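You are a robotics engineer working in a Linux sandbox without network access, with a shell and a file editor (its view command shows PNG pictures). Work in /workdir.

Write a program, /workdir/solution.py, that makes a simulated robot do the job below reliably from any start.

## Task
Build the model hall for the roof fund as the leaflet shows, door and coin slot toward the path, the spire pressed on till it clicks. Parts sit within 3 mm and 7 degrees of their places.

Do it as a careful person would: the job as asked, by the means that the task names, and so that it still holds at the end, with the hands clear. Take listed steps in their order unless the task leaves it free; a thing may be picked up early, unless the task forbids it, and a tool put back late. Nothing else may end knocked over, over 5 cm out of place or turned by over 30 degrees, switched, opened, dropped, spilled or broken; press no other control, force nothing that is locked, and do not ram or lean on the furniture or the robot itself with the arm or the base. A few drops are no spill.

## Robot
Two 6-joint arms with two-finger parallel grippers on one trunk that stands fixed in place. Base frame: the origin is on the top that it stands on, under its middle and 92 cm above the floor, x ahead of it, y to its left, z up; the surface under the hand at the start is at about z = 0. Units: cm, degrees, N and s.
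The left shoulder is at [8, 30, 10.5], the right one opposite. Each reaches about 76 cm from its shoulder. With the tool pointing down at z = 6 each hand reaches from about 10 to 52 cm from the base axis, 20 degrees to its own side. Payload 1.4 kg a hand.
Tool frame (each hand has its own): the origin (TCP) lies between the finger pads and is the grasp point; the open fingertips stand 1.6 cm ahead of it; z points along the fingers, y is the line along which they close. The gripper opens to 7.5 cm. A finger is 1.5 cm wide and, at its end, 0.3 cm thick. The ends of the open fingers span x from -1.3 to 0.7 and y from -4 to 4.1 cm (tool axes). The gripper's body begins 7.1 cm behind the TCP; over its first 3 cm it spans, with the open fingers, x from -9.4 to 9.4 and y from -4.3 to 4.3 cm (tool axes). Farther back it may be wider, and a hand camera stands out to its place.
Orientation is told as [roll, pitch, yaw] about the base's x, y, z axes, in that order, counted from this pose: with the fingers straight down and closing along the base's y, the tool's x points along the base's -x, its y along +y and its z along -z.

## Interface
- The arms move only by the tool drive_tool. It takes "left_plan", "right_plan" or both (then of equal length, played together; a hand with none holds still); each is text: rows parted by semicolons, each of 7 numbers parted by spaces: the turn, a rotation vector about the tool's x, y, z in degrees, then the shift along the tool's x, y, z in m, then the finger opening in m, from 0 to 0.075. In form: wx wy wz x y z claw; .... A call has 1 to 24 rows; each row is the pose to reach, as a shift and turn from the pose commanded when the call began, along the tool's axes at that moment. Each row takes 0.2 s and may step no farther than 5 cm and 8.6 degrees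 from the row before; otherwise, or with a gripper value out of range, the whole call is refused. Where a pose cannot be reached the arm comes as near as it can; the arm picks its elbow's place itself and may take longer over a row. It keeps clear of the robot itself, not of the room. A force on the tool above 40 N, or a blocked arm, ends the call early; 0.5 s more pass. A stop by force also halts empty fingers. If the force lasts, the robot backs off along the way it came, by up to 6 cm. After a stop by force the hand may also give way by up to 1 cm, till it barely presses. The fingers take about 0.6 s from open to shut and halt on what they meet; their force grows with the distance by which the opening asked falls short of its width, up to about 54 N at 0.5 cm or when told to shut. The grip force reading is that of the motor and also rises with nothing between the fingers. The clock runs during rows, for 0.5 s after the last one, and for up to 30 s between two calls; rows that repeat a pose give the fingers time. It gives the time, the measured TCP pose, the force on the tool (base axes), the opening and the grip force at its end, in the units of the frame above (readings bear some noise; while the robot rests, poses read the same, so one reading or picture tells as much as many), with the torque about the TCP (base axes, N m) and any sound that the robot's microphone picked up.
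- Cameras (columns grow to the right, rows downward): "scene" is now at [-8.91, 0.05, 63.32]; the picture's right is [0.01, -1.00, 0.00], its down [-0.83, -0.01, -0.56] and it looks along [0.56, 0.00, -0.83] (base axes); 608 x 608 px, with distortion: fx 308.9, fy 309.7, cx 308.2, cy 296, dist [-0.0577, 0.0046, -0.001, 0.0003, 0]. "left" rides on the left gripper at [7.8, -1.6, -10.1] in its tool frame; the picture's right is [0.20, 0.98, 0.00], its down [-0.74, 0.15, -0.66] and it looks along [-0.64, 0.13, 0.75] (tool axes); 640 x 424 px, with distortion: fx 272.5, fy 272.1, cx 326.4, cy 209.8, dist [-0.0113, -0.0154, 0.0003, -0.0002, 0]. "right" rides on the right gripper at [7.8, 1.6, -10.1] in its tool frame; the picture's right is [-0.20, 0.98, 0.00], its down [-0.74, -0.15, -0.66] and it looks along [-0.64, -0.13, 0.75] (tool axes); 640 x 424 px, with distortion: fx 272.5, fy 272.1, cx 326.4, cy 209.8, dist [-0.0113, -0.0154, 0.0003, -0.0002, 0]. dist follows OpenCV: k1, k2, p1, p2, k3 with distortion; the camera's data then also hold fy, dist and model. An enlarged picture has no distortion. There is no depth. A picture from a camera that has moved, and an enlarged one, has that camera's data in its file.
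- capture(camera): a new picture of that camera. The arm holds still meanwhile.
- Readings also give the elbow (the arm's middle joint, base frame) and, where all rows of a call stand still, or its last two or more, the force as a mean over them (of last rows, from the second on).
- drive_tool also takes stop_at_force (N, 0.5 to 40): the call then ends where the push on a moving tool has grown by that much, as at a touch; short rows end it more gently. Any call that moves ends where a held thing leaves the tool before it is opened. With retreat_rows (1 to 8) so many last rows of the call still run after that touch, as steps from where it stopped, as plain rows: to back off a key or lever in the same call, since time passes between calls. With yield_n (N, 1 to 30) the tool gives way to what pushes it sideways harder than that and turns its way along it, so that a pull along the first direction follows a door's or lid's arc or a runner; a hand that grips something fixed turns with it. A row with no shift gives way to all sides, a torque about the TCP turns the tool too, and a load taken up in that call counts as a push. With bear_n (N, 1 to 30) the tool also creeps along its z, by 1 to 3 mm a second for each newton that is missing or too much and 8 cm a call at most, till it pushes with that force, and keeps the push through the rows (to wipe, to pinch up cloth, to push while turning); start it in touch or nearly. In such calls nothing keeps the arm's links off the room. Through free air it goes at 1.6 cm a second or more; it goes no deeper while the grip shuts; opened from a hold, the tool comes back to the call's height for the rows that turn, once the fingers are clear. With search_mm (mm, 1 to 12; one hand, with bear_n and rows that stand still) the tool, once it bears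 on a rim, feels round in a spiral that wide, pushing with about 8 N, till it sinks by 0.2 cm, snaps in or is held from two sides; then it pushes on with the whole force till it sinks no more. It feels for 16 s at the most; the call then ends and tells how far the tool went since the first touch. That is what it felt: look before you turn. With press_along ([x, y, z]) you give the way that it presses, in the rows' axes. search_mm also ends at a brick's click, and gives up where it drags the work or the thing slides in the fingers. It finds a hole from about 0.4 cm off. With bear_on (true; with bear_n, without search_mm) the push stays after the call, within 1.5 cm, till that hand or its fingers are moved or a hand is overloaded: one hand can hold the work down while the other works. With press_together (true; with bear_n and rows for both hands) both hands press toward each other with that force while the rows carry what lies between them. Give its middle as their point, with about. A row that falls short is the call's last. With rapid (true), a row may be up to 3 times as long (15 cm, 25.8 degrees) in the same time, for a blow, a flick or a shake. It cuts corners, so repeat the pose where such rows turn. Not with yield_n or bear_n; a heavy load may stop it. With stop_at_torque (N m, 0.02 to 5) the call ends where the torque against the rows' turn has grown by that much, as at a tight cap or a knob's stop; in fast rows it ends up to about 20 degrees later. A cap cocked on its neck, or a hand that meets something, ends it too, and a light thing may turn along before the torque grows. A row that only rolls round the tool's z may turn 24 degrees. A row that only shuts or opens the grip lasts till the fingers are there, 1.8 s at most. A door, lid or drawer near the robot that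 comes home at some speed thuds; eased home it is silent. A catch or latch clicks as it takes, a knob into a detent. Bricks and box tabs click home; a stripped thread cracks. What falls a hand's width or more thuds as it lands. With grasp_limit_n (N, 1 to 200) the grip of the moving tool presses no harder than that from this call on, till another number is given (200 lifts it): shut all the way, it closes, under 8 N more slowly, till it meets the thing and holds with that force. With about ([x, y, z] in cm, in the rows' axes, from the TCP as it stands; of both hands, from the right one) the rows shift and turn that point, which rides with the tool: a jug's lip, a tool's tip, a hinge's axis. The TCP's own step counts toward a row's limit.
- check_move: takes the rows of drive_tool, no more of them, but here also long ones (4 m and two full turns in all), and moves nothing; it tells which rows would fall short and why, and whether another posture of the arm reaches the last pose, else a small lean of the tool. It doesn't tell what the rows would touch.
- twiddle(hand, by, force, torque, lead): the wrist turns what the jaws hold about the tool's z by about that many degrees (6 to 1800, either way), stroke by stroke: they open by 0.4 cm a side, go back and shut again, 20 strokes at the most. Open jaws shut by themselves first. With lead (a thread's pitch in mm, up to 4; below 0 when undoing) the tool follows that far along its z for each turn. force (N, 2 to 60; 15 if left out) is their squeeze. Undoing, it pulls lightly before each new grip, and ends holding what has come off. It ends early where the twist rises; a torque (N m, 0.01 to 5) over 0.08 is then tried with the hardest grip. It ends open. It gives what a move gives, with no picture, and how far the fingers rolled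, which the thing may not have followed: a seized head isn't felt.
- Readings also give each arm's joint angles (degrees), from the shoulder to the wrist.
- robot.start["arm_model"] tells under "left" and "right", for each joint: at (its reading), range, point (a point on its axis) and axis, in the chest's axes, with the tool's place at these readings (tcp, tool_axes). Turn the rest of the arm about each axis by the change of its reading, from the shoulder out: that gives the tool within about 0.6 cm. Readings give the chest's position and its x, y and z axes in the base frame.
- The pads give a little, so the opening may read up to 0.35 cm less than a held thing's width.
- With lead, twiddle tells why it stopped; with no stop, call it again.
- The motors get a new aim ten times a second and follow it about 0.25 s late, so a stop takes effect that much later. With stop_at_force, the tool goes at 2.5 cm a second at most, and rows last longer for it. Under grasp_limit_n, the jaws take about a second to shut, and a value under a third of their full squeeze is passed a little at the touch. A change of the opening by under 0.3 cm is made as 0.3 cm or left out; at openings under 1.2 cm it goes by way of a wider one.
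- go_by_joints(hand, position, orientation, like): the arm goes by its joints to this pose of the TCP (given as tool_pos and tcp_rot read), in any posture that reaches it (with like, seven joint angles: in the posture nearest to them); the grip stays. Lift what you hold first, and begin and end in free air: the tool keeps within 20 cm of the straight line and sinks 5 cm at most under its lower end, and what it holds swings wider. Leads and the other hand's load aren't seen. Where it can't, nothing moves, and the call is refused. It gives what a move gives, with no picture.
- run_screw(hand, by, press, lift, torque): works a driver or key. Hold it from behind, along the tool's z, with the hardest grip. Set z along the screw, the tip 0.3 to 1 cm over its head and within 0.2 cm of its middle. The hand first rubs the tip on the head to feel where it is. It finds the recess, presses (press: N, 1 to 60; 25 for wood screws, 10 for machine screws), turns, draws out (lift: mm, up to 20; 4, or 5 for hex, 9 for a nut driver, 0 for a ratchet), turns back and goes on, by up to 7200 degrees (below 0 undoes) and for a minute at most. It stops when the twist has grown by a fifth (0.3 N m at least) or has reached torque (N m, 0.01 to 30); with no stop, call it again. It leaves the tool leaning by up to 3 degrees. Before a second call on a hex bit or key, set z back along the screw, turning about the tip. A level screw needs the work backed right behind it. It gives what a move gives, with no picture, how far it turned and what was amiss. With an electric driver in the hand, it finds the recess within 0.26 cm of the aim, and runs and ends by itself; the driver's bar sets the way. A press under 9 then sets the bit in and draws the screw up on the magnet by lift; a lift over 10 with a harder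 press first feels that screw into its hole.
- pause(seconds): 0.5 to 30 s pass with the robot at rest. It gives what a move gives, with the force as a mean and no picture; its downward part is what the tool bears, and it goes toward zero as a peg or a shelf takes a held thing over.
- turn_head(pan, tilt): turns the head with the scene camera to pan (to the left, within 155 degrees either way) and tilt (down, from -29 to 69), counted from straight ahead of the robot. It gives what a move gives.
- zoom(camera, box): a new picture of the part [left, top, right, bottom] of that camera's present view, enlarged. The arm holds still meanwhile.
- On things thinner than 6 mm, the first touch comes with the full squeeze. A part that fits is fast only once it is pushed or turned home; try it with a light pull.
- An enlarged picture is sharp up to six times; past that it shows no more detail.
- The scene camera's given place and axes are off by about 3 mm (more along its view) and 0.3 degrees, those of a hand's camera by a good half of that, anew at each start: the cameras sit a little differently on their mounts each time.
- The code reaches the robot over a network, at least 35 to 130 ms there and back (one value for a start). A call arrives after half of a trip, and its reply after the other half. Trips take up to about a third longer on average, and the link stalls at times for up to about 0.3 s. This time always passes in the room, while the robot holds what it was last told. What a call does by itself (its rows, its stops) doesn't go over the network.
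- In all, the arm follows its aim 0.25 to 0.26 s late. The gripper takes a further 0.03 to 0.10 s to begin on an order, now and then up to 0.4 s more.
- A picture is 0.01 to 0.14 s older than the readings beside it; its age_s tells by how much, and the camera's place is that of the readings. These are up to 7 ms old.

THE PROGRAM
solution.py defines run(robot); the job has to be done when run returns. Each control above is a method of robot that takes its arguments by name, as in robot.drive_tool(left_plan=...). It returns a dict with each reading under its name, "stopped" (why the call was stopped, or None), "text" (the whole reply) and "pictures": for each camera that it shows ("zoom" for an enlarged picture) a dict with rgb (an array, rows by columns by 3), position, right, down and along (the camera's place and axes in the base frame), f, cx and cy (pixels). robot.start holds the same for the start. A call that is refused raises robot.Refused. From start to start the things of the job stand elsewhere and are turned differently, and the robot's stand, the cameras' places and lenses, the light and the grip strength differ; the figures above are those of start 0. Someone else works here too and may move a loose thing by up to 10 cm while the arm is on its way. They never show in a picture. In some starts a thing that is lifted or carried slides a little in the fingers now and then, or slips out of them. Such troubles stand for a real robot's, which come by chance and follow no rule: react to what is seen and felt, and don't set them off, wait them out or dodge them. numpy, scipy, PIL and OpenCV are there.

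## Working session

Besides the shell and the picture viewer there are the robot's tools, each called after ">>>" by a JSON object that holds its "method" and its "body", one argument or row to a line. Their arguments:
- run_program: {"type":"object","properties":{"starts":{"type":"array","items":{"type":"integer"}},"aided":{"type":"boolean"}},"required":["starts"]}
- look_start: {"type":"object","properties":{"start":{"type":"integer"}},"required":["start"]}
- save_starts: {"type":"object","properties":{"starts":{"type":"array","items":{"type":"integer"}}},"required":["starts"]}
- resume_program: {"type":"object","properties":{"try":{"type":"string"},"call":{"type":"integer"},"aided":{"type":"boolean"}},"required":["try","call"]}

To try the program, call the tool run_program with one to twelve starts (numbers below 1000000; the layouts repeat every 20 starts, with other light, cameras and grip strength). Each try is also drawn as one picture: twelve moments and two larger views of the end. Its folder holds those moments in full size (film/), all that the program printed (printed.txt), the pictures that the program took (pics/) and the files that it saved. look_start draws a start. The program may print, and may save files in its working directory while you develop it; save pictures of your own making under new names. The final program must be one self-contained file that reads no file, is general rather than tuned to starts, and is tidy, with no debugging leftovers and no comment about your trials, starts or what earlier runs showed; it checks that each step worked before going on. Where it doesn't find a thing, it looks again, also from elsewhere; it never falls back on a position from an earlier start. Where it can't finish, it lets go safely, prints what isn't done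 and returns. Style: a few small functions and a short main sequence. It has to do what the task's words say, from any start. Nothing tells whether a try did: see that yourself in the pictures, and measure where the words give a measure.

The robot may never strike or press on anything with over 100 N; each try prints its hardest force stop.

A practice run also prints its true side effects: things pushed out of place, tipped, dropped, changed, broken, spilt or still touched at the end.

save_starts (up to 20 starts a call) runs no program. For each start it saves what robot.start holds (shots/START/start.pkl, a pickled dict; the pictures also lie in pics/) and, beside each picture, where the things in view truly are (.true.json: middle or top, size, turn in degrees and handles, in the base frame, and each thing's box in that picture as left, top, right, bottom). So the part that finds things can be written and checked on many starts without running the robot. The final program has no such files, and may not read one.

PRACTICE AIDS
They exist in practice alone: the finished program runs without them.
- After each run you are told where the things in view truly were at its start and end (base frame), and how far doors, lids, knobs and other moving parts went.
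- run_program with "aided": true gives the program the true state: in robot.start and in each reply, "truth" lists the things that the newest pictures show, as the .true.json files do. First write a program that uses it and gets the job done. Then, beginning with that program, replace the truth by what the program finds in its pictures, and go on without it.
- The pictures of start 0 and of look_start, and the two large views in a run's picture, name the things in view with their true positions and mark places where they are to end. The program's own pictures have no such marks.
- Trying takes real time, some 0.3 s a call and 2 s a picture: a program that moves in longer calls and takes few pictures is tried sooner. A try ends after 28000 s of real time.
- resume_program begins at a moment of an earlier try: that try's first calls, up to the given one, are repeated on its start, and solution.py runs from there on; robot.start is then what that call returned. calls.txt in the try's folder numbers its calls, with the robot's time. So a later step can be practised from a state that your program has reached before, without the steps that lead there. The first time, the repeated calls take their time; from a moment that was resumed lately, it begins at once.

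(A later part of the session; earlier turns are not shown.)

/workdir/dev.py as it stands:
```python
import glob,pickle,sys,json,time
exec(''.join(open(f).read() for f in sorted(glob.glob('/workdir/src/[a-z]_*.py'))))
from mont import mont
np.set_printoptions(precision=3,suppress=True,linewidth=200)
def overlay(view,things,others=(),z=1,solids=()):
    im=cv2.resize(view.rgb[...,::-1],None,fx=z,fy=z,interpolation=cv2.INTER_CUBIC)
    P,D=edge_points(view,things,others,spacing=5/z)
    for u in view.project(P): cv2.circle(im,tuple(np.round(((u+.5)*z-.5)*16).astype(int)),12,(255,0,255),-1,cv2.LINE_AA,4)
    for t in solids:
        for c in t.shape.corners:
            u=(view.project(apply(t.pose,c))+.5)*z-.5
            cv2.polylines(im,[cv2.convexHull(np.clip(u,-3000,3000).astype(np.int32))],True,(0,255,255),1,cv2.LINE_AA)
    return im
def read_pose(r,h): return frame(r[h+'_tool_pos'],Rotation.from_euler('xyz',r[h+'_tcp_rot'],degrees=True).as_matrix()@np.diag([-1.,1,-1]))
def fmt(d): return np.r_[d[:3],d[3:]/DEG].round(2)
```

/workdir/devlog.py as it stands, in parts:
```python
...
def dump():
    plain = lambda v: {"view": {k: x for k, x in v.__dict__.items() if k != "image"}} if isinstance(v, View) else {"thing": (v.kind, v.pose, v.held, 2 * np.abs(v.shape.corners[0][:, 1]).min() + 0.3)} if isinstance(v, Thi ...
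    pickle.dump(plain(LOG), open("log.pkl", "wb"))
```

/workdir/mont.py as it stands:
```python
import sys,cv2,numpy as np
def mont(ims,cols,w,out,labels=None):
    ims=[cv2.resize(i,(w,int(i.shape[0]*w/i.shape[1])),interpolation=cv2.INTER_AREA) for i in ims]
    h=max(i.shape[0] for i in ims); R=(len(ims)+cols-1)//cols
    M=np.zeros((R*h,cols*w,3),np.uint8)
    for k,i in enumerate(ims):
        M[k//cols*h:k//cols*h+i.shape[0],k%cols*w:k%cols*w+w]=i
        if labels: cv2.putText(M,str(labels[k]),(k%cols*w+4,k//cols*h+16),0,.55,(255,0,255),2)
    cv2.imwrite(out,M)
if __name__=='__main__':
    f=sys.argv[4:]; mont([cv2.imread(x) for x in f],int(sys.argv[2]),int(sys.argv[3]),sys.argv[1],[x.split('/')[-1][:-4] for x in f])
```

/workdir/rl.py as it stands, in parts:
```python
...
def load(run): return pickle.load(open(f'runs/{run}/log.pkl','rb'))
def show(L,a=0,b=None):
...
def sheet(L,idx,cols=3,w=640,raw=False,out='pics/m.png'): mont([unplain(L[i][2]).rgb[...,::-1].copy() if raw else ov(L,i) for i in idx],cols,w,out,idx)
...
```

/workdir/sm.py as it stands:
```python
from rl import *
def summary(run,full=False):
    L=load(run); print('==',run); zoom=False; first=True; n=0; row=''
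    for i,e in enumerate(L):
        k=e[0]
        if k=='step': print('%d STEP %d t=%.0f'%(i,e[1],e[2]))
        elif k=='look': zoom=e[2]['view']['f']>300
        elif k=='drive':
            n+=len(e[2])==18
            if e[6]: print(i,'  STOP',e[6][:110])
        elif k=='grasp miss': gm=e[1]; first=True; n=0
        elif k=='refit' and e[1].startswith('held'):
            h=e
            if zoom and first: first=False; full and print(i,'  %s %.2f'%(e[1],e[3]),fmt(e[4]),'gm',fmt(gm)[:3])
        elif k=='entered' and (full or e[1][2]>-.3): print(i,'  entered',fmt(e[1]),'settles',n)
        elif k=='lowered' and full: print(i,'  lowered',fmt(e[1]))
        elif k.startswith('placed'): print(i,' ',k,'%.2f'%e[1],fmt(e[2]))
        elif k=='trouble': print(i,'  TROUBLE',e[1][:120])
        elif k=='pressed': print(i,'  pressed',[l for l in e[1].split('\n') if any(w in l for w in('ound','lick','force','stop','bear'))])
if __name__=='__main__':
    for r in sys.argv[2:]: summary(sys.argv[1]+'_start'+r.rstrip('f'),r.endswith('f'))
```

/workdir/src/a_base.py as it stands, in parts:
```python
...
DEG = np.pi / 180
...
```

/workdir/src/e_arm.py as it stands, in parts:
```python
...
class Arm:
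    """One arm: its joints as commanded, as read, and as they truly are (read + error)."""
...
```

```bash
cd /workdir; dmesg 2>/dev/null | tail -5; ls -la runs/014_start*/ | head -70; tail -3 runs/014_start0/printed.txt; tail -3 runs/014_start0/calls.txt | cut -c1-200; python3 sm.py 014 2 9 4
```

```text
runs/014_start0/:
total 1328
drwxr-xr-x  4 agent agent    4096 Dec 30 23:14 .
drwxr-xr-x 41 agent agent    4096 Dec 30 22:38 ..
-rw-r--r--  1 agent agent   10570 Jan  1  1970 calls.txt
drwxr-xr-x  2 agent agent    4096 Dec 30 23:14 film
-rw-r--r--  1 agent agent 1240481 Jan  1  1970 film.png
drwxr-xr-x  2 agent agent   20480 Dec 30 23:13 pics
-rw-r--r--  1 agent agent       0 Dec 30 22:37 printed.txt
-rw-r--r--  1 agent agent   72210 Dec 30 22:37 solution.py

runs/014_start1/:
total 1360
drwxr-xr-x  4 agent agent    4096 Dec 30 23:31 .
drwxr-xr-x 41 agent agent    4096 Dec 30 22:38 ..
-rw-r--r--  1 agent agent   15314 Jan  1  1970 calls.txt
drwxr-xr-x  2 agent agent    4096 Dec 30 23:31 film
-rw-r--r--  1 agent agent 1263553 Jan  1  1970 film.png
drwxr-xr-x  2 agent agent   20480 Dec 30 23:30 pics
-rw-r--r--  1 agent agent     213 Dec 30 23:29 printed.txt
-rw-r--r--  1 agent agent   72210 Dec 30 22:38 solution.py

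runs/014_start11/:
total 1292
drwxr-xr-x  4 agent agent    4096 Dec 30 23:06 .
drwxr-xr-x 41 agent agent    4096 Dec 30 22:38 ..
-rw-r--r--  1 agent agent    7812 Jan  1  1970 calls.txt
drwxr-xr-x  2 agent agent    4096 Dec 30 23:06 film
-rw-r--r--  1 agent agent 1213703 Jan  1  1970 film.png
drwxr-xr-x  2 agent agent   12288 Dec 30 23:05 pics
-rw-r--r--  1 agent agent       0 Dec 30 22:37 printed.txt
-rw-r--r--  1 agent agent   72210 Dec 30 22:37 solution.py

runs/014_start2/:
total 328448
drwxr-xr-x  4 agent agent      4096 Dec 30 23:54 .
drwxr-xr-x 41 agent agent      4096 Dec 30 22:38 ..
-rw-r--r--  1 agent agent     19719 Jan  1  1970 calls.txt
drwxr-xr-x  2 agent agent      4096 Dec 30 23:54 film
-rw-r--r--  1 agent agent   1272058 Jan  1  1970 film.png
-rw-r--r--  1 agent agent 334903867 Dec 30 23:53 log.pkl
drwxr-xr-x  2 agent agent     36864 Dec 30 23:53 pics
-rw-r--r--  1 agent agent       234 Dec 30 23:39 printed.txt
-rw-r--r--  1 agent agent     72210 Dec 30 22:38 solution.py

runs/014_start4/:
total 17416
drwxr-xr-x  4 agent agent     4096 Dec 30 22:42 .
drwxr-xr-x 41 agent agent     4096 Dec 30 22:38 ..
-rw-r--r--  1 agent agent     1408 Jan  1  1970 calls.txt
drwxr-xr-x  2 agent agent     4096 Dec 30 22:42 film
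-rw-r--r--  1 agent agent  1282074 Jan  1  1970 film.png
-rw-r--r--  1 agent agent 16449360 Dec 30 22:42 log.pkl
drwxr-xr-x  2 agent agent     4096 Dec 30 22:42 pics
-rw-r--r--  1 agent agent      381 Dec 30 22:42 printed.txt
-rw-r--r--  1 agent agent    72210 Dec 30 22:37 solution.py

runs/014_start9/:
total 293184
drwxr-xr-x  4 agent agent      4096 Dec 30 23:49 .
drwxr-xr-x 41 agent agent      4096 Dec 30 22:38 ..
-rw-r--r--  1 agent agent     18112 Jan  1  1970 calls.txt
drwxr-xr-x  2 agent agent      4096 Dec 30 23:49 film
-rw-r--r--  1 agent agent   1249088 Jan  1  1970 film.png
-rw-r--r--  1 agent agent 298825648 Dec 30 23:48 log.pkl
drwxr-xr-x  2 agent agent     24576 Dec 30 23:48 pics
-rw-r--r--  1 agent agent       464 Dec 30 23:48 printed.txt
-rw-r--r--  1 agent agent     72210 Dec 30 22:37 solution.py
501 893.9 s drive_tool
502 897.9 s drive_tool
503 897.9 s capture
== 014_start2
16 STEP 0 t=4
90   placed post 0.94 [ 0.01 -0.01  0.01 -0.14  0.02  0.17]
160   placed post 0.93 [ 0.03 -0.02  0.01 -0.33  0.46  0.23]
162 STEP 1 t=134
239   placed post 0.92 [0.04 0.02 0.06 0.56 0.31 0.22]
241 STEP 2 t=214
314   placed post 0.97 [ 0.02 -0.02  0.05 -0.27  0.13  0.19]
316 STEP 3 t=282
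411   entered [ 0.05 -0.01 -0.04 -0.09  0.15 -0.11] settles 17
423   entered [ 0.05 -0.02 -0.04 -0.22  0.18 -0.11] settles 17
435   entered [ 0.06 -0.01 -0.03 -0.21  0.17 -0.13] settles 17
458   entered [-0.04 -0.01 -0.04 -0.24  0.42  0.03] settles 20
482   placed post 0.95 [ 0.03 -0.01  0.04 -0.25  0.19  0.07]
484 STEP 4 t=440
583   placed short wall 0.85 [ 0.06  0.02 -0.04  0.11  0.44 -0.31]
585 STEP 5 t=537
679   placed short wall 0.85 [ 0.07  0.05  0.03 -0.03 -0.21 -0.42]
681 STEP 6 t=616
787   placed long wall 0.83 [ 0.08  0.06 -0.11  0.31  0.51  0.12]
789 STEP 7 t=708
878   placed door wall 0.88 [ 0.04  0.04  0.19 -0.66  0.15 -0.4 ]
880 STEP 8 t=788
893   TROUBLE the step is not where it was
964   placed step 0.80 [ 0.09 -0.22  0.04 -0.79 -0.2   0.12]
1021   placed step 0.89 [-0.    0.06 -0.07 -0.24 -0.35 -0.53]
1023 STEP 9 t=926
1105   placed roof 0.91 [ 0.08  0.02  0.05  0.09 -0.08 -0.06]
1107 STEP 10 t=1008
1194   placed chimney 0.79 [ 0.02  0.02 -0.06  1.03  0.5   0.45]
1196 STEP 11 t=1095
1264   placed tower 0.82 [ 0.01 -0.02 -0.05 -0.04  0.04  0.19]
1266 STEP 12 t=1164
1340   entered [ 0.04 -0.07 -0.16  0.34  1.04 -0.38] settles 5
1376   entered [ 0.13 -0.17 -0.07  0.21  1.02 -0.73] settles 9
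1400   entered [ 0.05 -0.11 -0.12  0.46  1.72 -0.41] settles 10
1414   entered [ 0.09 -0.14 -0.1   0.4   2.07 -0.53] settles 10
1438   entered [ 0.09 -0.13 -0.11  0.39  2.46 -0.15] settles 11
1440   TROUBLE held: the spire did not go into its place
1465   entered [ 0.11 -0.04 -0.18  0.99  0.98 -0.42] settles 11
1489   entered [ 0.15 -0.16 -0.08  0.81  1.17 -0.2 ] settles 12
1515   entered [ 0.07 -0.11 -0.13  1.14  1.74 -0.27] settles 15
1529   entered [ 0.1  -0.14 -0.11  1.38  2.01 -0.35] settles 15
1555   entered [ 0.07 -0.1  -0.16  1.81  2.38 -0.18] settles 18
1557   TROUBLE held: the spire did not go into its place
1568   TROUBLE held: the hand camera does not show what it should
1583   TROUBLE the spire was put back
1660   pressed ['left_contact_force: [-1.2, 0.9, 0.6]', 'left_mean force: [-0.83, 0.7, 0.36]', 'left_grip_force: 58.1', 'right_contact_force: [-1.0, 1.1, 0.5]', 'right_mean force: [-0.16, 0.08, 0.22]', 'right_grip_force: 0.0']
1662   pressed ['left_contact_force: [2.7, -1.2, 8.9]', 'left_mean force: [1.53, -1.08, 8.1]', 'left_grip_force: 58.5', 'right_contact_force: [-0.5, -0.1, 0.4]', 'right_mean force: [0.28, -0.13, -0.32]', 'right_grip_force: 0.1']
1664   pressed ['left_contact_force: [-2.7, 0.7, 6.3]', 'left_mean force: [-1.38, 1.54, 6.15]', 'left_grip_force: 57.9', 'right_contact_force: [-0.8, 1.1, -0.6]', 'right_mean force: [0.18, -0.18, 0.26]', 'right_grip_force: 0.1']
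1666   pressed ['left_contact_force: [-2.6, 2.8, 10.5]', 'left_mean force: [-1.5, 1.71, 11.27]', 'left_grip_force: 57.9', 'right_contact_force: [-0.6, -1.2, -0.2]', 'right_mean force: [0.0, 0.09, -0.32]', 'right_grip_force: 0.1']
1668   pressed ['left_contact_force: [-1.3, 1.8, 17.6]', 'left_mean force: [-0.42, 1.18, 16.28]', 'left_grip_force: 58.1', 'right_contact_force: [0.4, 0.4, 0.0]', 'right_mean force: [0.13, -0.05, 0.23]', 'right_grip_force: 0.0']
1677   placed spire 0.81 [-0.01  0.02  0.11 -1.38  0.08  0.01]
1679 STEP 13 t=1516
1730   entered [-0.04  0.03 -0.05  0.88 -0.56  0.08] settles 3
1774   entered [-0.05  0.06 -0.05 -0.26 -0.01 -0.17] settles 11
1802   placed tree 0.67 [ 0.04 -0.02 -0.2  -0.38  1.67 -0.13]
1804 STEP 14 t=1638
1869   placed sign 0.95 [ 0.09 -0.01 -0.02 -0.45 -0.61  0.31]
== 014_start9
16 STEP 0 t=4
96   placed post 0.97 [ 0.01  0.01 -0.01 -0.03  0.12 -0.04]
98 STEP 1 t=96
204   placed post 0.95 [-0.01  0.    0.02  0.48 -0.15 -0.26]
206 STEP 2 t=206
281   placed post 0.95 [-0.   -0.01  0.   -0.43  0.03  0.36]
283 STEP 3 t=283
360   placed post 0.94 [ 0.   -0.03  0.04 -0.21 -0.08 -0.4 ]
362 STEP 4 t=361
458   placed short wall 0.91 [ 0.01  0.    0.17 -0.11 -0.65 -0.04]
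460 STEP 5 t=447
531   placed short wall 0.86 [ 0.01  0.02  0.15  0.16 -0.6   0.11]
533 STEP 6 t=510
628   placed long wall 0.81 [-0.03  0.02  0.13 -0.38  0.13 -0.26]
630 STEP 7 t=594
711   placed door wall 0.86 [-0.02  0.02  0.13 -0.38  0.04 -0.21]
713 STEP 8 t=662
764   placed step 0.80 [-0.05 -0.03 -0.03 -0.48 -0.08 -0.18]
839   placed step 0.92 [-0.    0.01 -0.07 -0.03 -0.37  0.22]
841 STEP 9 t=788
917   entered [ 0.14 -0.08 -0.21  0.71  0.51  0.57] settles 8
988   TROUBLE held: the roof sticks on its way in
1030   placed roof 0.95 [-0.01 -0.03  0.07  0.43  0.67 -0.2 ]
1032 STEP 10 t=983
1141   entered [-0.08  0.09 -0.06  1.22  0.5   0.03] settles 16
1189   placed chimney 0.80 [-0.05  0.01 -0.03  1.14 -0.12 -0.05]
1191 STEP 11 t=1136
1251   placed tower 0.81 [ 0.    0.01 -0.01 -0.07  0.3   0.01]
1253 STEP 12 t=1190
1318   pressed ['left_contact_force: [-0.8, 1.0, 2.1]', 'left_mean force: [-0.43, 0.28, 2.15]', 'left_grip_force: 50.0', 'right_contact_force: [-0.8, 0.1, -0.7]', 'right_mean force: [0.17, 0.18, -0.02]', 'right_grip_force: 0.1']
1320   pressed ['left_contact_force: [1.0, -1.2, 7.6]', 'left_mean force: [0.83, -0.97, 7.87]', 'left_grip_force: 49.8', 'right_contact_force: [0.1, 0.1, -0.7]', 'right_mean force: [0.05, -0.32, -0.31]', 'right_grip_force: 0.1']
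1322   pressed ['left_contact_force: [-0.3, 0.3, 8.5]', 'left_mean force: [0.03, 0.17, 8.88]', 'left_grip_force: 49.8', 'right_contact_force: [0.2, 0.0, 0.2]', 'right_mean force: [-0.06, 0.13, 0.16]', 'right_grip_force: 0.1']
1324   pressed ['left_contact_force: [-1.3, 1.5, 10.6]', 'left_mean force: [-0.96, 0.78, 11.23]', 'left_grip_force: 50.1', 'right_contact_force: [-1.0, 0.7, -0.1]', 'right_mean force: [0.12, 0.05, -0.02]', 'right_grip_force: 0.0']
1326   pressed ['left_contact_force: [0.3, 0.3, 17.7]', 'left_mean force: [0.5, 0.41, 17.27]', 'left_grip_force: 49.8', 'right_contact_force: [-0.5, 0.0, 0.2]', 'right_mean force: [-0.12, 0.14, 0.08]', 'right_grip_force: 0.1']
1335   placed spire 0.82 [-0.01 -0.01  0.07 -0.46 -0.22 -0.19]
1337 STEP 13 t=1271
1417   placed tree 0.70 [ 0.    0.03 -0.05  0.02  0.71 -0.16]
1419 STEP 14 t=1363
1481   entered [-0.06  0.01 -0.   -0.    1.61 -0.01] settles 6
1514   entered [-0.05  0.03  0.04 -0.27  1.61  0.03] settles 11
1537   entered [ 0.08  0.03  0.13 -0.49  1.34  0.02] settles 14
1549   entered [ 0.1   0.04  0.13 -0.73  1.26  0.04] settles 14
1583   entered [ 0.07  0.03  0.14 -1.25  1.42  0.04] settles 20
1585   TROUBLE held: the sign did not go into its place
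1657   placed sign 0.71 [-0.   -0.    0.48 -0.22  1.76 -0.01]
1658   TROUBLE held: the sign does not sit in its place
1659   TROUBLE the sign does not sit in its place
1667   TROUBLE no sign was found
1670   TROUBLE no sign was found
1673   TROUBLE no sign was found
1676   TROUBLE no sign was found
== 014_start4
16 STEP 0 t=4
24   TROUBLE a pose is out of reach
38   TROUBLE a pose is out of reach
53   TROUBLE a pose is out of reach
68   TROUBLE a pose is out of reach
83   TROUBLE a pose is out of reach
```

View /workdir/runs/014_start2/film.png

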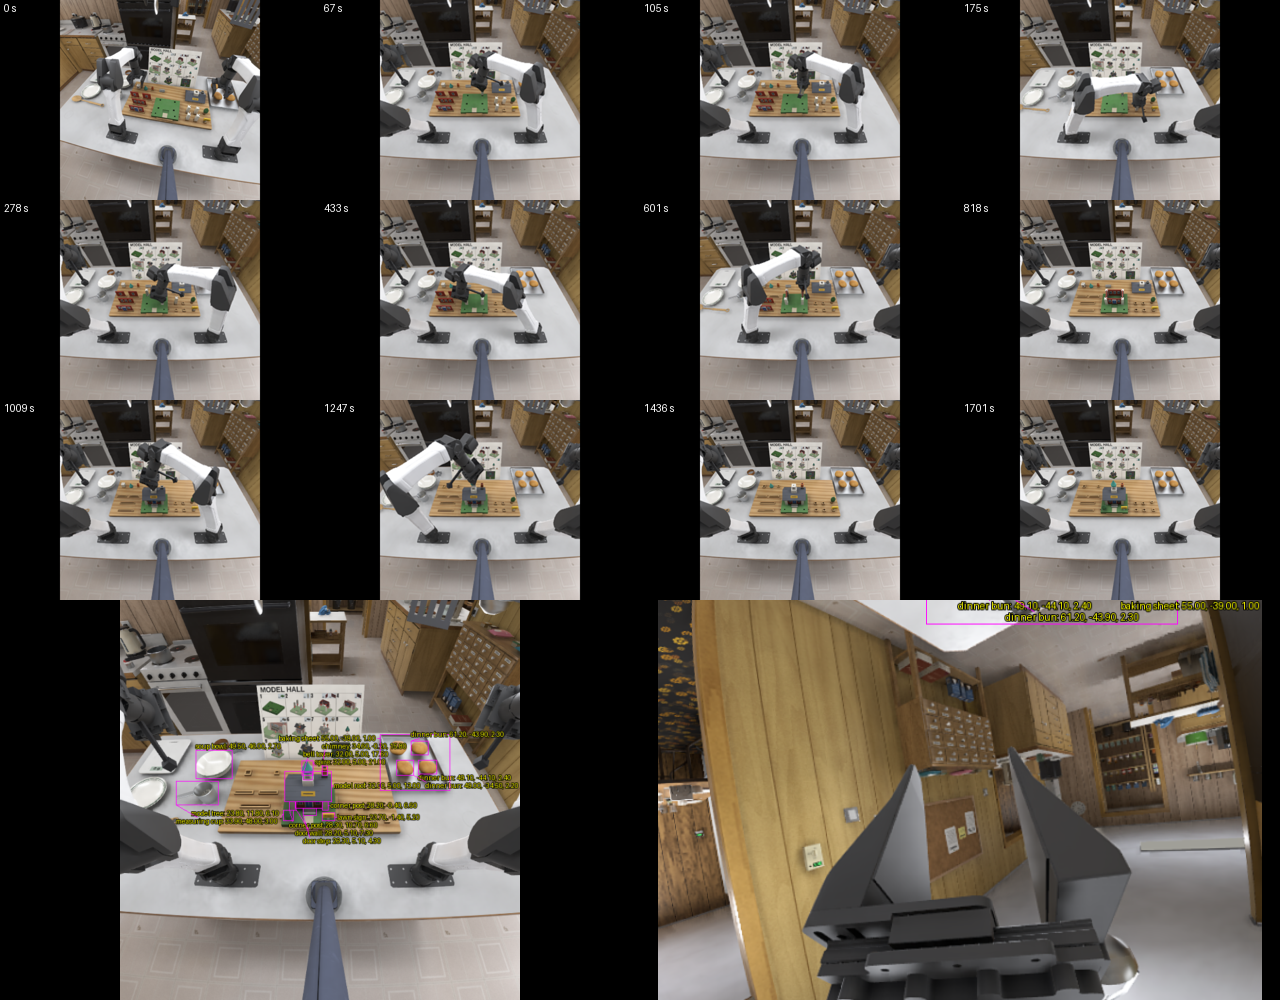

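```bash
cd /workdir; cat rl.py; cat ed.py; python3 rl.py 014_start4 16 26
```

```text
from dev import *
def unplain(v):
    if isinstance(v,dict) and 'view' in v:
        w=View.__new__(View); w.__dict__.update(v['view']); w.image=cv2.GaussianBlur(w.rgb.astype(np.float32),(0,0),.8); w.image*=130/w.image.mean(); return w
    if isinstance(v,dict) and 'thing' in v:
        k,p,h=v['thing'][:3]; t=Thing(k,KINDS[k].shape if k in KINDS else finger_shape(v['thing'][3] if len(v['thing'])>3 else 0,.15),p); t.held=h; return t
    return [unplain(x) for x in v] if isinstance(v,list) else v
def load(run): return pickle.load(open(f'runs/{run}/log.pkl','rb'))
def show(L,a=0,b=None):
    for i,e in list(enumerate(L))[a:b]:
        k=e[0]
        if k=='drive': print(i,'drive',e[1][0],len(e[2]),'q',(e[3]/DEG).round(1),'q-c',((e[3]-e[2][-1])/DEG).round(2),'w',e[4],'F',e[5],e[6] or '')
        elif k=='look': print(i,'look f=%d found %.2f'%(e[2]['view']['f'],e[4]),'err',(e[6]/DEG).round(2))
        elif k=='refit': print(i,'  refit',e[1],'%.2f'%e[3],fmt(e[4]))
        elif k=='plan': print(i,'PLAN',round(e[1],2),e[2] and (e[2][:2],'lean %.0f'%(np.arcsin(-e[2][2][2,0])/DEG)))
        elif k in('find','survey','show','print','pressed','located'): pass
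        else: print(i,k,*[fmt(x) if isinstance(x,np.ndarray) and x.shape==(6,) else np.round(x,3) if not isinstance(x,str) else x for x in e[1:]])
def ov(L,i,z=1):
    e=unplain(L[i]); v,T=(e[2],e[3]) if e[0]=='look' else (e[1],e[2])
    return overlay(v,[t for t in T if t.kind!='hand'],T,z)
def sheet(L,idx,cols=3,w=640,raw=False,out='pics/m.png'): mont([unplain(L[i][2]).rgb[...,::-1].copy() if raw else ov(L,i) for i in idx],cols,w,out,idx)
if __name__=='__main__': show(load(sys.argv[1]),*map(int,sys.argv[2:]))
def sheet2(L,idx,cols=2,w=900):
    """overlay with the refits that follow each look"""
    ims=[]
    for i in idx:
        while L[i][0]!='look': i-=1
        e=unplain(L[i]); v,T=e[2],e[3]; j=i+1
        while L[j][0] in('refit','look') and not(L[j][0]=='look' and j>i+1):
            if L[j][0]=='refit':
                p=min([t for t in T if t.kind==L[j][1].replace('held ','')],key=lambda t:norm(t.pose[:3,3]-L[j][2][:3,3])); p.pose=L[j][2]
            j+=1
        ims.append(overlay(v,[t for t in T if t.kind!='hand'],T,w/640))
    mont(ims,cols,w,'pics/m.png',idx)
def sub(f,a,b):
    f='/workdir/src/'+f if f[1]=='_' else f
    s=open(f).read(); assert s.count(a)==1,(f,a,s.count(a)); open(f,'w').write(s.replace(a,b))
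def between(f,a,b,new):
    f='/workdir/src/'+f if f[1]=='_' else f
    s=open(f).read(); i=s.index(a); j=s.index(b,i) if b else len(s); open(f,'w').write(s[:i]+new+s[j:])
16 step 0 4.2
17 PLAN 2.56 (['post', 'left'], 'lean 4')
18 drive l 2 q [-24.3 -16.5  85.4  61.2  91.    0.8] q-c [ 0.09  0.6   0.78 -0.79 -0.54 -0.05] w 7.49 F [ 0.1  0.4 -3.6] 
19 drive l 24 q [ 53.9  14.1  77.4  78.6  87.3 -94.7] q-c [-0.14 -0.94  0.58 -0.53  0.25  1.75] w 3.39 F [-3.1  5.1 -4.9] 
20 drive l 7 q [  67.1   19.    76.1   81.2   86.7 -112.1] q-c [ 0.01 -0.89  0.75 -0.76  0.39  0.55] w 3.39 F [-2.4  6.6 -3.6] 
22 look f=272 found 0.82 err [ 5.21 -3.51  3.16 -6.72  1.78  8.63]
23   refit post 0.78 [-0.03  0.03  0.    0.12  0.06 -0.06]
24 trouble a pose is out of reach
25 drive l 4 q [  67.1   19.    76.1   81.2   86.8 -112.1] q-c [ 0.06 -0.89  0.73 -0.8   0.43  0.58] w 4.41 F [-2.1  5.3 -2.8] 
```

```bash
cd /workdir; python3 -c "
from rl import *
L=load('014_start4'); show(L,26,70)
sheet(L,[22,36,51],cols=2,w=800)"
```

```text
26 drive l 10 q [  67.    19.7   70.5   85.9   86.8 -112.1] q-c [-0.09 -0.13  0.48 -0.19  0.04 -0.04] w 4.41 F [-1.1  3.6 -2.5] 
27 drive l 2 q [  66.9   19.6   70.5   85.9   86.7 -112.2] q-c [-0.1   1.21  0.07 -0.04 -0.12 -0.1 ] w 4.41 F [-1.5  2.4 -4.1] 
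28 drive l 24 q [-10.6  -1.5  75.1  69.1  92.7 -22.1] q-c [ 0.19  0.82 -0.67  1.22  0.03 -1.75] w 4.41 F [3.8 0.2 3.4] 
29 drive l 7 q [-23.4  -4.9  76.1  65.6  94.   -5.8] q-c [ 0.29 -0.3  -0.32  0.78  0.37 -0.69] w 4.41 F [ 1.3 -0.3  2.9] 
31 PLAN 2.56 (['post', 'left'], 'lean 4')
32 drive l 2 q [-24.1 -15.7  84.4  61.1  91.3  -0.6] q-c [ 0.28  0.65  0.68 -0.53 -0.21  0.63] w 4.41 F [ 0.9 -0.3 -1.7] 
33 drive l 24 q [  49.3   17.7   74.8   83.8   86.  -102.6] q-c [-0.24 -0.75  0.97 -1.06  0.45  1.58] w 3.39 F [-4.2  3.8 -3.8] 
34 drive l 7 q [  61.9   22.6   73.1   87.2   85.1 -116.8] q-c [ 0.05 -1.09  1.09 -0.82  0.55  1.18] w 3.39 F [-4.3  6.5 -4.7] 
36 look f=272 found 0.90 err [ 4.28 -5.61  6.64 -9.51  0.34  8.47]
37   refit post 0.70 [ 0.03 -0.01 -0.   -0.04 -0.02 -0.03]
38 trouble a pose is out of reach
39 drive l 4 q [  61.9   22.6   73.1   87.1   85.1 -117. ] q-c [ 0.06 -1.12  1.13 -0.87  0.53  0.99] w 4.41 F [-1.7  3.6 -2.1] 
40 drive l 5 q [  61.9   22.6   72.    87.3   85.1 -117. ] q-c [-0.07 -0.03  0.71 -0.74 -0.    0.05] w 4.41 F [-2.3  2.3 -2. ] 
41 drive l 12 q [  61.7   20.3   72.5   86.9   84.8 -117.1] q-c [-0.18  1.24  0.68 -0.36 -0.26 -0.15] w 4.41 F [ 1.6 -1.  -0.5] 
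42 drive l 2 q [  61.6   20.4   72.4   87.    84.8 -117.1] q-c [-0.03  1.36 -0.11  0.1  -0.01 -0.02] w 4.41 F [ 1.5 -2.5 -0.3] 
43 drive l 24 q [-10.3  -1.2  75.1  71.   93.1 -22.6] q-c [ 0.67  0.14  1.54  0.25 -0.38 -1.41] w 4.41 F [ 2.5 -0.5  1.1] 
44 drive l 7 q [-22.3  -3.5  74.1  69.1  94.8  -5.6] q-c [ 0.77  0.07  0.57  1.07 -0.11 -0.36] w 4.41 F [-0.9 -0.8 -1. ] 
46 PLAN 2.57 (['post', 'left'], 'lean 4')
47 drive l 2 q [-24.4 -15.   83.9  61.5  90.9  -0.8] q-c [ 0.26  1.1   0.58 -0.79 -0.34  0.59] w 4.41 F [ 0.2 -1.4 -4.9] 
48 drive l 24 q [  49.2   17.2   75.2   83.8   85.9 -102.5] q-c [-0.32 -1.24  1.47 -1.11  0.4   1.73] w 3.39 F [-4.9  6.  -6. ] 
49 drive l 7 q [  61.8   22.1   73.7   87.1   85.2 -117. ] q-c [-0.06 -1.58  1.7  -0.94  0.64  1.01] w 3.39 F [-4.   7.6 -4.1] 
51 look f=272 found 0.91 err [ 4.27 -5.59  6.57 -9.4   0.38  8.49]
52   refit post 0.64 [ 0.   -0.01 -0.   -0.02 -0.02  0.06]
53 trouble a pose is out of reach
54 drive l 4 q [  61.8   22.3   73.6   87.1   85.  -117.2] q-c [-0.09 -1.42  1.62 -0.9   0.47  0.8 ] w 4.41 F [-5.   7.4 -3.7] 
55 drive l 5 q [  61.6   22.2   72.2   87.2   85.  -117.2] q-c [-0.16 -0.11  0.43 -0.83 -0.03 -0.02] w 4.41 F [ 0.4  0.7 -0.2] 
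56 drive l 12 q [  61.5   20.3   72.6   86.8   84.7 -117.4] q-c [-0.1   1.57  0.61 -0.34 -0.26 -0.17] w 4.41 F [ 0.6 -0.3 -2.3] 
57 drive l 2 q [  61.4   20.3   72.5   86.9   84.7 -117.3] q-c [-0.12  1.33 -0.11  0.07  0.01  0.09] w 4.41 F [ 1.8 -2.6 -0.3] 
58 drive l 24 q [-10.4  -0.2  74.5  71.8  92.9 -22.8] q-c [ 0.57  1.32  0.82  1.09 -0.53 -1.56] w 4.41 F [ 0.4 -0.2 -4.7] 
59 drive l 7 q [-22.6  -4.1  74.9  68.7  94.6  -6. ] q-c [ 0.44 -0.36  1.28  0.67 -0.33 -0.75] w 4.41 F [-2.  -3.2 -5.6] 
61 PLAN 2.56 (['post', 'left'], 'lean 4')
62 drive l 2 q [-24.3 -15.6  84.7  61.   91.1  -0.7] q-c [ 0.25  0.98  0.8  -0.91 -0.27  0.81] w 4.41 F [ 0.9 -1.2 -3.4] 
63 drive l 24 q [  49.1   17.3   75.4   83.7   86.1 -102.6] q-c [-0.4  -1.09  1.51 -1.16  0.56  1.59] w 3.39 F [-5.5  6.8 -5.2] 
64 drive l 7 q [  61.7   22.7   73.3   87.    85.3 -117.1] q-c [-0.17 -0.97  1.33 -0.98  0.73  0.91] w 3.39 F [-3.5  7.8 -4.1] 
66 look f=272 found 0.90 err [ 4.23 -5.59  6.66 -9.5   0.37  8.51]
67   refit post 0.64 [-0.   -0.01 -0.   -0.03 -0.03 -0.05]
68 trouble a pose is out of reach
69 drive l 4 q [  61.6   22.8   73.1   87.2   85.1 -117.4] q-c [-0.23 -0.94  1.06 -0.83  0.54  0.59] w 4.41 F [-2.7  5.5 -1.8] 
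```

View /workdir/pics/m.png

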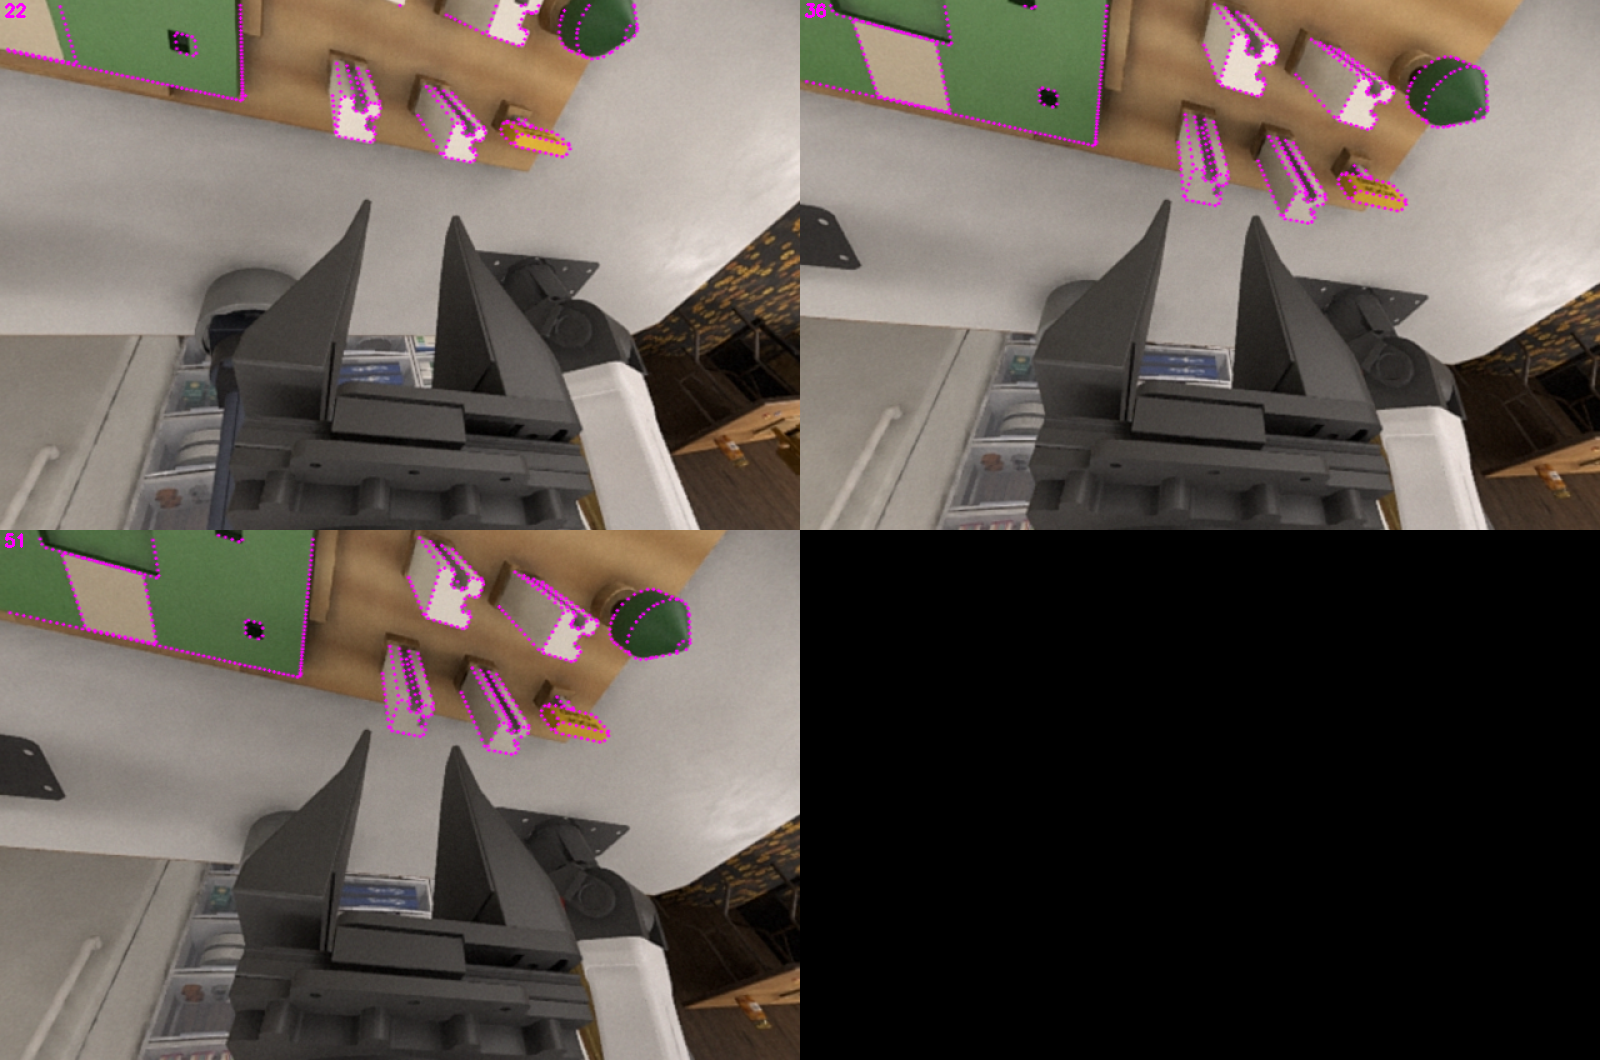

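```bash
cd /workdir; python3 -c "
from rl import *
for r in ('014_start4','014_start2','014_start9'):
    L=load(r)
    s=[e for e in L if e[0]=='survey'][0]
    print(r, s[1]['view']['pose'][:3,3].round(2))
    print([ (t['thing'][0],t['thing'][1][:3,3].round(1).tolist(), round(np.arctan2(t['thing'][1][1,0],t['thing'][1][0,0])/DEG,1)) for t in s[2]][:9])
    E=[e for e in L if e[0]=='look']
    for e in E[::max(1,len(E)//25)]: print(e[1][0],(e[5]/DEG).round(0),(e[6]/DEG).round(1))
    del L,E
"
```

```text
014_start4 [-8.78  0.02 63.48]
[('plate', [29.3, 10.3, 1.8], np.float64(-0.0)), ('roof', [44.3, -10.2, 1.8], np.float64(-0.0)), ('long wall', [29.8, 30.3, 1.8], np.float64(-0.2)), ('door wall', [23.9, 30.4, 1.8], np.float64(0.0)), ('short wall', [35.8, 26.3, 1.8], np.float64(-0.1)), ('short wall', [35.8, 35.9, 1.8], np.float64(-0.1)), ('post', [29.3, -4.7, 1.8], np.float64(0.3)), ('post', [23.8, -4.7, 1.8], np.float64(0.4)), ('post', [29.3, -10.2, 1.8], np.float64(-0.0))]
l [  67.   19.   76.   81.   87. -112.] [ 5.2 -3.5  3.2 -6.7  1.8  8.6]
l [  62.   23.   73.   87.   85. -117.] [ 4.3 -5.6  6.6 -9.5  0.3  8.5]
l [  62.   22.   74.   87.   85. -117.] [ 4.3 -5.6  6.6 -9.4  0.4  8.5]
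l [  62.   23.   73.   87.   85. -117.] [ 4.2 -5.6  6.7 -9.5  0.4  8.5]
l [  62.   22.   73.   87.   85. -117.] [ 4.3 -5.5  6.5 -9.3  0.4  8.5]
014_start2 [-8.83 -0.06 63.42]
[('plate', [28.8, 4.7, 1.6], np.float64(-0.1)), ('roof', [43.9, -15.9, 1.6], np.float64(-0.0)), ('long wall', [29.5, 24.8, 1.6], np.float64(-0.1)), ('door wall', [23.3, 24.8, 1.6], np.float64(-0.1)), ('short wall', [35.3, 30.2, 1.6], np.float64(-0.2)), ('short wall', [35.3, 20.7, 1.6], np.float64(-0.1)), ('post', [23.3, -10.3, 1.6], np.float64(0.2)), ('post', [28.9, -10.3, 1.6], np.float64(0.1)), ('post', [28.9, -15.8, 1.6], np.float64(0.2))]
r [ 41. -20. 118.  64. 100.  39.] [ 1.6 -2.6  1.9 -0.4  1.7  4. ]
r [ 44.  31.  64.  76.  77. -47.] [ 1.2 -3.4  5.9 -3.6  1.8  3.7]
r [ 44.  30.  65.  75.  77. -47.] [ 1.1 -2.4  4.3 -2.5  1.5  3.3]
l [ 31.  12.  98.  57.  73. -57.] [ 0.4  0.7 -0.3  1.2  0.  -0.1]
r [ 52.  20.  87.  63.  79. -39.] [ 1.6 -2.3  3.8 -2.6  1.8  3.6]
r [ 60.  40.  52.  73.  80. -31.] [ 1.5 -4.1  7.9 -5.1  1.7  3.8]
r [ 60.  42.  51.  74.  80. -31.] [ 1.5 -4.   8.1 -5.2  1.8  3.8]
l [ 16.   7. 107.  60.  75. -73.] [ 0.7  0.3  0.2  0.6 -0.5  0.4]
l [  3.  -1. 103.  71. 105.  92.] [ 0.   0.3  0.3  1.2 -1.1 -0.5]
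l [ 51.  24.  79.  65. 102.  50.] [-0.1  1.4 -0.9  1.9 -0.1 -0.8]
l [ 40.  21.  67.  78.  79. -48.] [ 0.1  1.  -0.4  1.2 -0.3  0. ]
l [ 18. -20. 127.  70.  78. -72.] [-0.4  0.8  0.4  0.1 -1.3 -1.4]
l [ 29.  40.  64.  72.  87. -60.] [ 0.3  1.1 -0.8  1.4 -0.2  0.3]
l [ 65.  -4. 124.  36. 126.  59.] [ 0.1  1.3  0.1  1.4  0.2 -0.1]
r [ 51.  32.  51.  80.  76. -39.] [ 1.5 -3.9  7.1 -4.1  1.9  3.6]
l [ 43.  17.  63.  75.  73. -43.] [ 0.6  0.7 -0.1  1.2  0.8  0.5]
l [  3.  28.  82.  70. 115.  94.] [ 0.   0.7 -0.7  2.9 -0.9  1.2]
l [  8.  13. 111.  27.  94.   7.] [ 0.2  0.6 -0.6  2.2 -0.5 -0.2]
l [ 42.   7.  77.  68.  81. -16.] [ 0.7 -0.1  0.8  0.8  0.6  0. ]
l [ 42.   8.  76.  69.  81. -15.] [ 0.6 -0.3  1.1  0.6  0.6 -0.1]
l [ 43.   6.  77.  69.  82. -15.] [ 0.7 -0.   1.   0.8  0.7  0. ]
l [  9.   5. 113.  26.  94.   7.] [ 0.2  0.6 -0.5  2.1 -0.5 -0.1]
l [ 43.   3.  83.  63.  83. -14.] [ 0.6 -0.1  1.1  0.6  0.7  0.2]
r [ 73.  34.  69.  67. 122.  68.] [ 1.7 -0.5  2.1 -1.4  1.5  4.1]
r [ 72.  35.  61.  74. 120.  67.] [ 1.9 -1.   3.1 -2.1  1.8  4.1]
r [ 62.   8. 102.  59. 111.  58.] [ 2.  -1.1  2.1 -1.4  1.8  4. ]
014_start9 [-8.82  0.04 63.44]
[('plate', [24.1, 10.4, 2.6], np.float64(-0.0)), ('roof', [39.2, -10.1, 2.6], np.float64(-0.1)), ('long wall', [24.6, 30.4, 2.6], np.float64(-0.1)), ('door wall', [18.7, 30.5, 2.6], np.float64(0.1)), ('short wall', [30.6, 26.4, 2.6], np.float64(-0.1)), ('short wall', [30.6, 36.0, 2.6], np.float64(-0.1)), ('post', [18.6, -4.6, 2.6], np.float64(0.4)), ('post', [24.1, -4.6, 2.6], np.float64(0.4)), ('post', [24.1, -10.1, 2.6], np.float64(0.1))]
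l [  74.   15.   81.   81.   87. -104.] [ 0.6  0.5 -0.9  2.3  1.4 -1.9]
l [43. 22. 84. 71. 92. 46.] [-0.1  0.9 -2.4  2.6  0.9 -2.8]
l [ 29.  -4. 110.  62.  76. -57.] [ 0.6  0.2 -1.7  2.4  0.9 -2.1]
r [ 60. -11. 113.  67. 105.  54.] [-1.2 -0.1 -0.3  2.8 -2.   3.6]
r [ 65.  21.  76.  66.  85. -29.] [-1.2  0.1  0.   3.1 -1.4  3.4]
l [ 37. -13. 122.  62.  76. -49.] [ 1.  -0.2 -1.1  1.7  1.3 -1.6]
l [ 36. -11. 102.  73.  99.  38.] [ 0.1  0.8 -2.   2.1  0.8 -2.6]
l [  7.  -5. 119.  63.  74. -80.] [ 0.1 -0.  -1.5  2.4  0.  -2.3]
l [ -4. -16. 121.  78.  75. -92.] [ 0.3  0.2 -1.5  2.2 -0.2 -2.3]
l [ 37.   4. 103.  63.  77. -49.] [ 0.8  0.7 -2.   2.6  1.  -2.2]
l [ 51.  -3.  96.  78.  84. -35.] [ 0.8  1.  -1.9  2.4  1.1 -2. ]
l [ 61. -13. 122.  58.  85. -27.] [ 0.5  0.9 -1.7  2.4  1.1 -2.3]
l [ 71. -20. 136.  45. 127.  69.] [-0.9  0.4 -1.2  1.5  0.5 -4.3]
l [ 35. -14. 102.  69.  68. -48.] [ 1.6  0.2 -1.4  0.8  1.5 -3.3]
l [ 36. -10. 103.  67.  66. -47.] [ 1.   1.1 -2.1  1.6  1.5 -2.7]
l [ 36. -13. 106.  64.  66. -48.] [ 0.2  1.2 -2.6  3.2  0.6 -2.8]
l [ 44.   6.  81.  74.  75. -41.] [ 0.4  1.9 -3.4  3.6  0.9 -2.7]
l [ 44.   7.  80.  74.  74. -41.] [ 0.5  1.8 -3.4  3.6  0.9 -2.5]
l [ -6.  16.  97.  64. 114.  88.] [-0.3  0.6 -2.4  2.8  0.1 -2.7]
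l [ -1.   1. 123.  26.  90.   2.] [-0.1  0.9 -2.7  3.4 -0.5 -2.8]
l [66. 27. 86. 30. 81. -8.] [ 0.2  0.6 -1.5  2.7  1.4 -3.3]
l [ 62. -33. 131.  64. 117.  60.] [-1.2  0.8 -1.7  2.   0.1 -4.1]
r [  82.   15.   95.   65.  100. -103.] [-1.7  0.1 -0.2  3.1 -2.2  3.1]
r [  82.   16.   94.   66.  100. -103.] [-1.7  0.3 -0.5  3.4 -2.1  3.2]
r [  83.   10.   93.   68.  100. -103.] [-1.9 -0.1  0.2  2.5 -2.2  3.1]
r [  83.   15.   94.   67.  101. -102.] [-2.2  0.5 -0.9  3.8 -3.2  2.8]
```

```bash
cd /workdir; cat dev.py | head -60; cat > an8.py <<'E'
from rl import *
class R: pass
def arms_of(start):
    r=R(); r.start=pickle.load(open(f'shots/{start}/start.pkl','rb')); return {s:Arm(r,s) for s in('left','right')}
out={}
for st in (2,9,4):
    L=load(f'014_start{st}'); A=arms_of(st)
    for side in A:
        S=[]
        for i,e in enumerate(L):
            if e[0]=='look' and e[1]==side and e[4]>.7 and not (L[i+1][0]=='look'):
                S.append((e[5],e[6],e[2]['view']['f']>300,any(t['thing'][2] and t['thing'][0]!='hand' for t in e[3]),i))
        out[st,side]=S
    del L
pickle.dump(out,open('errs14.pkl','wb')); print({k:len(v) for k,v in out.items()})
E
python3 an8.py
```

```text
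import glob,pickle,sys,json,time
exec(''.join(open(f).read() for f in sorted(glob.glob('/workdir/src/[a-z]_*.py'))))
from mont import mont
np.set_printoptions(precision=3,suppress=True,linewidth=200)
def overlay(view,things,others=(),z=1,solids=()):
    im=cv2.resize(view.rgb[...,::-1],None,fx=z,fy=z,interpolation=cv2.INTER_CUBIC)
    P,D=edge_points(view,things,others,spacing=5/z)
    for u in view.project(P): cv2.circle(im,tuple(np.round(((u+.5)*z-.5)*16).astype(int)),12,(255,0,255),-1,cv2.LINE_AA,4)
    for t in solids:
        for c in t.shape.corners:
            u=(view.project(apply(t.pose,c))+.5)*z-.5
            cv2.polylines(im,[cv2.convexHull(np.clip(u,-3000,3000).astype(np.int32))],True,(0,255,255),1,cv2.LINE_AA)
    return im
def read_pose(r,h): return frame(r[h+'_tool_pos'],Rotation.from_euler('xyz',r[h+'_tcp_rot'],degrees=True).as_matrix()@np.diag([-1.,1,-1]))
def fmt(d): return np.r_[d[:3],d[3:]/DEG].round(2)
{(2, 'left'): 152, (2, 'right'): 97, (9, 'left'): 187, (9, 'right'): 43, (4, 'left'): 5, (4, 'right'): 0}
```

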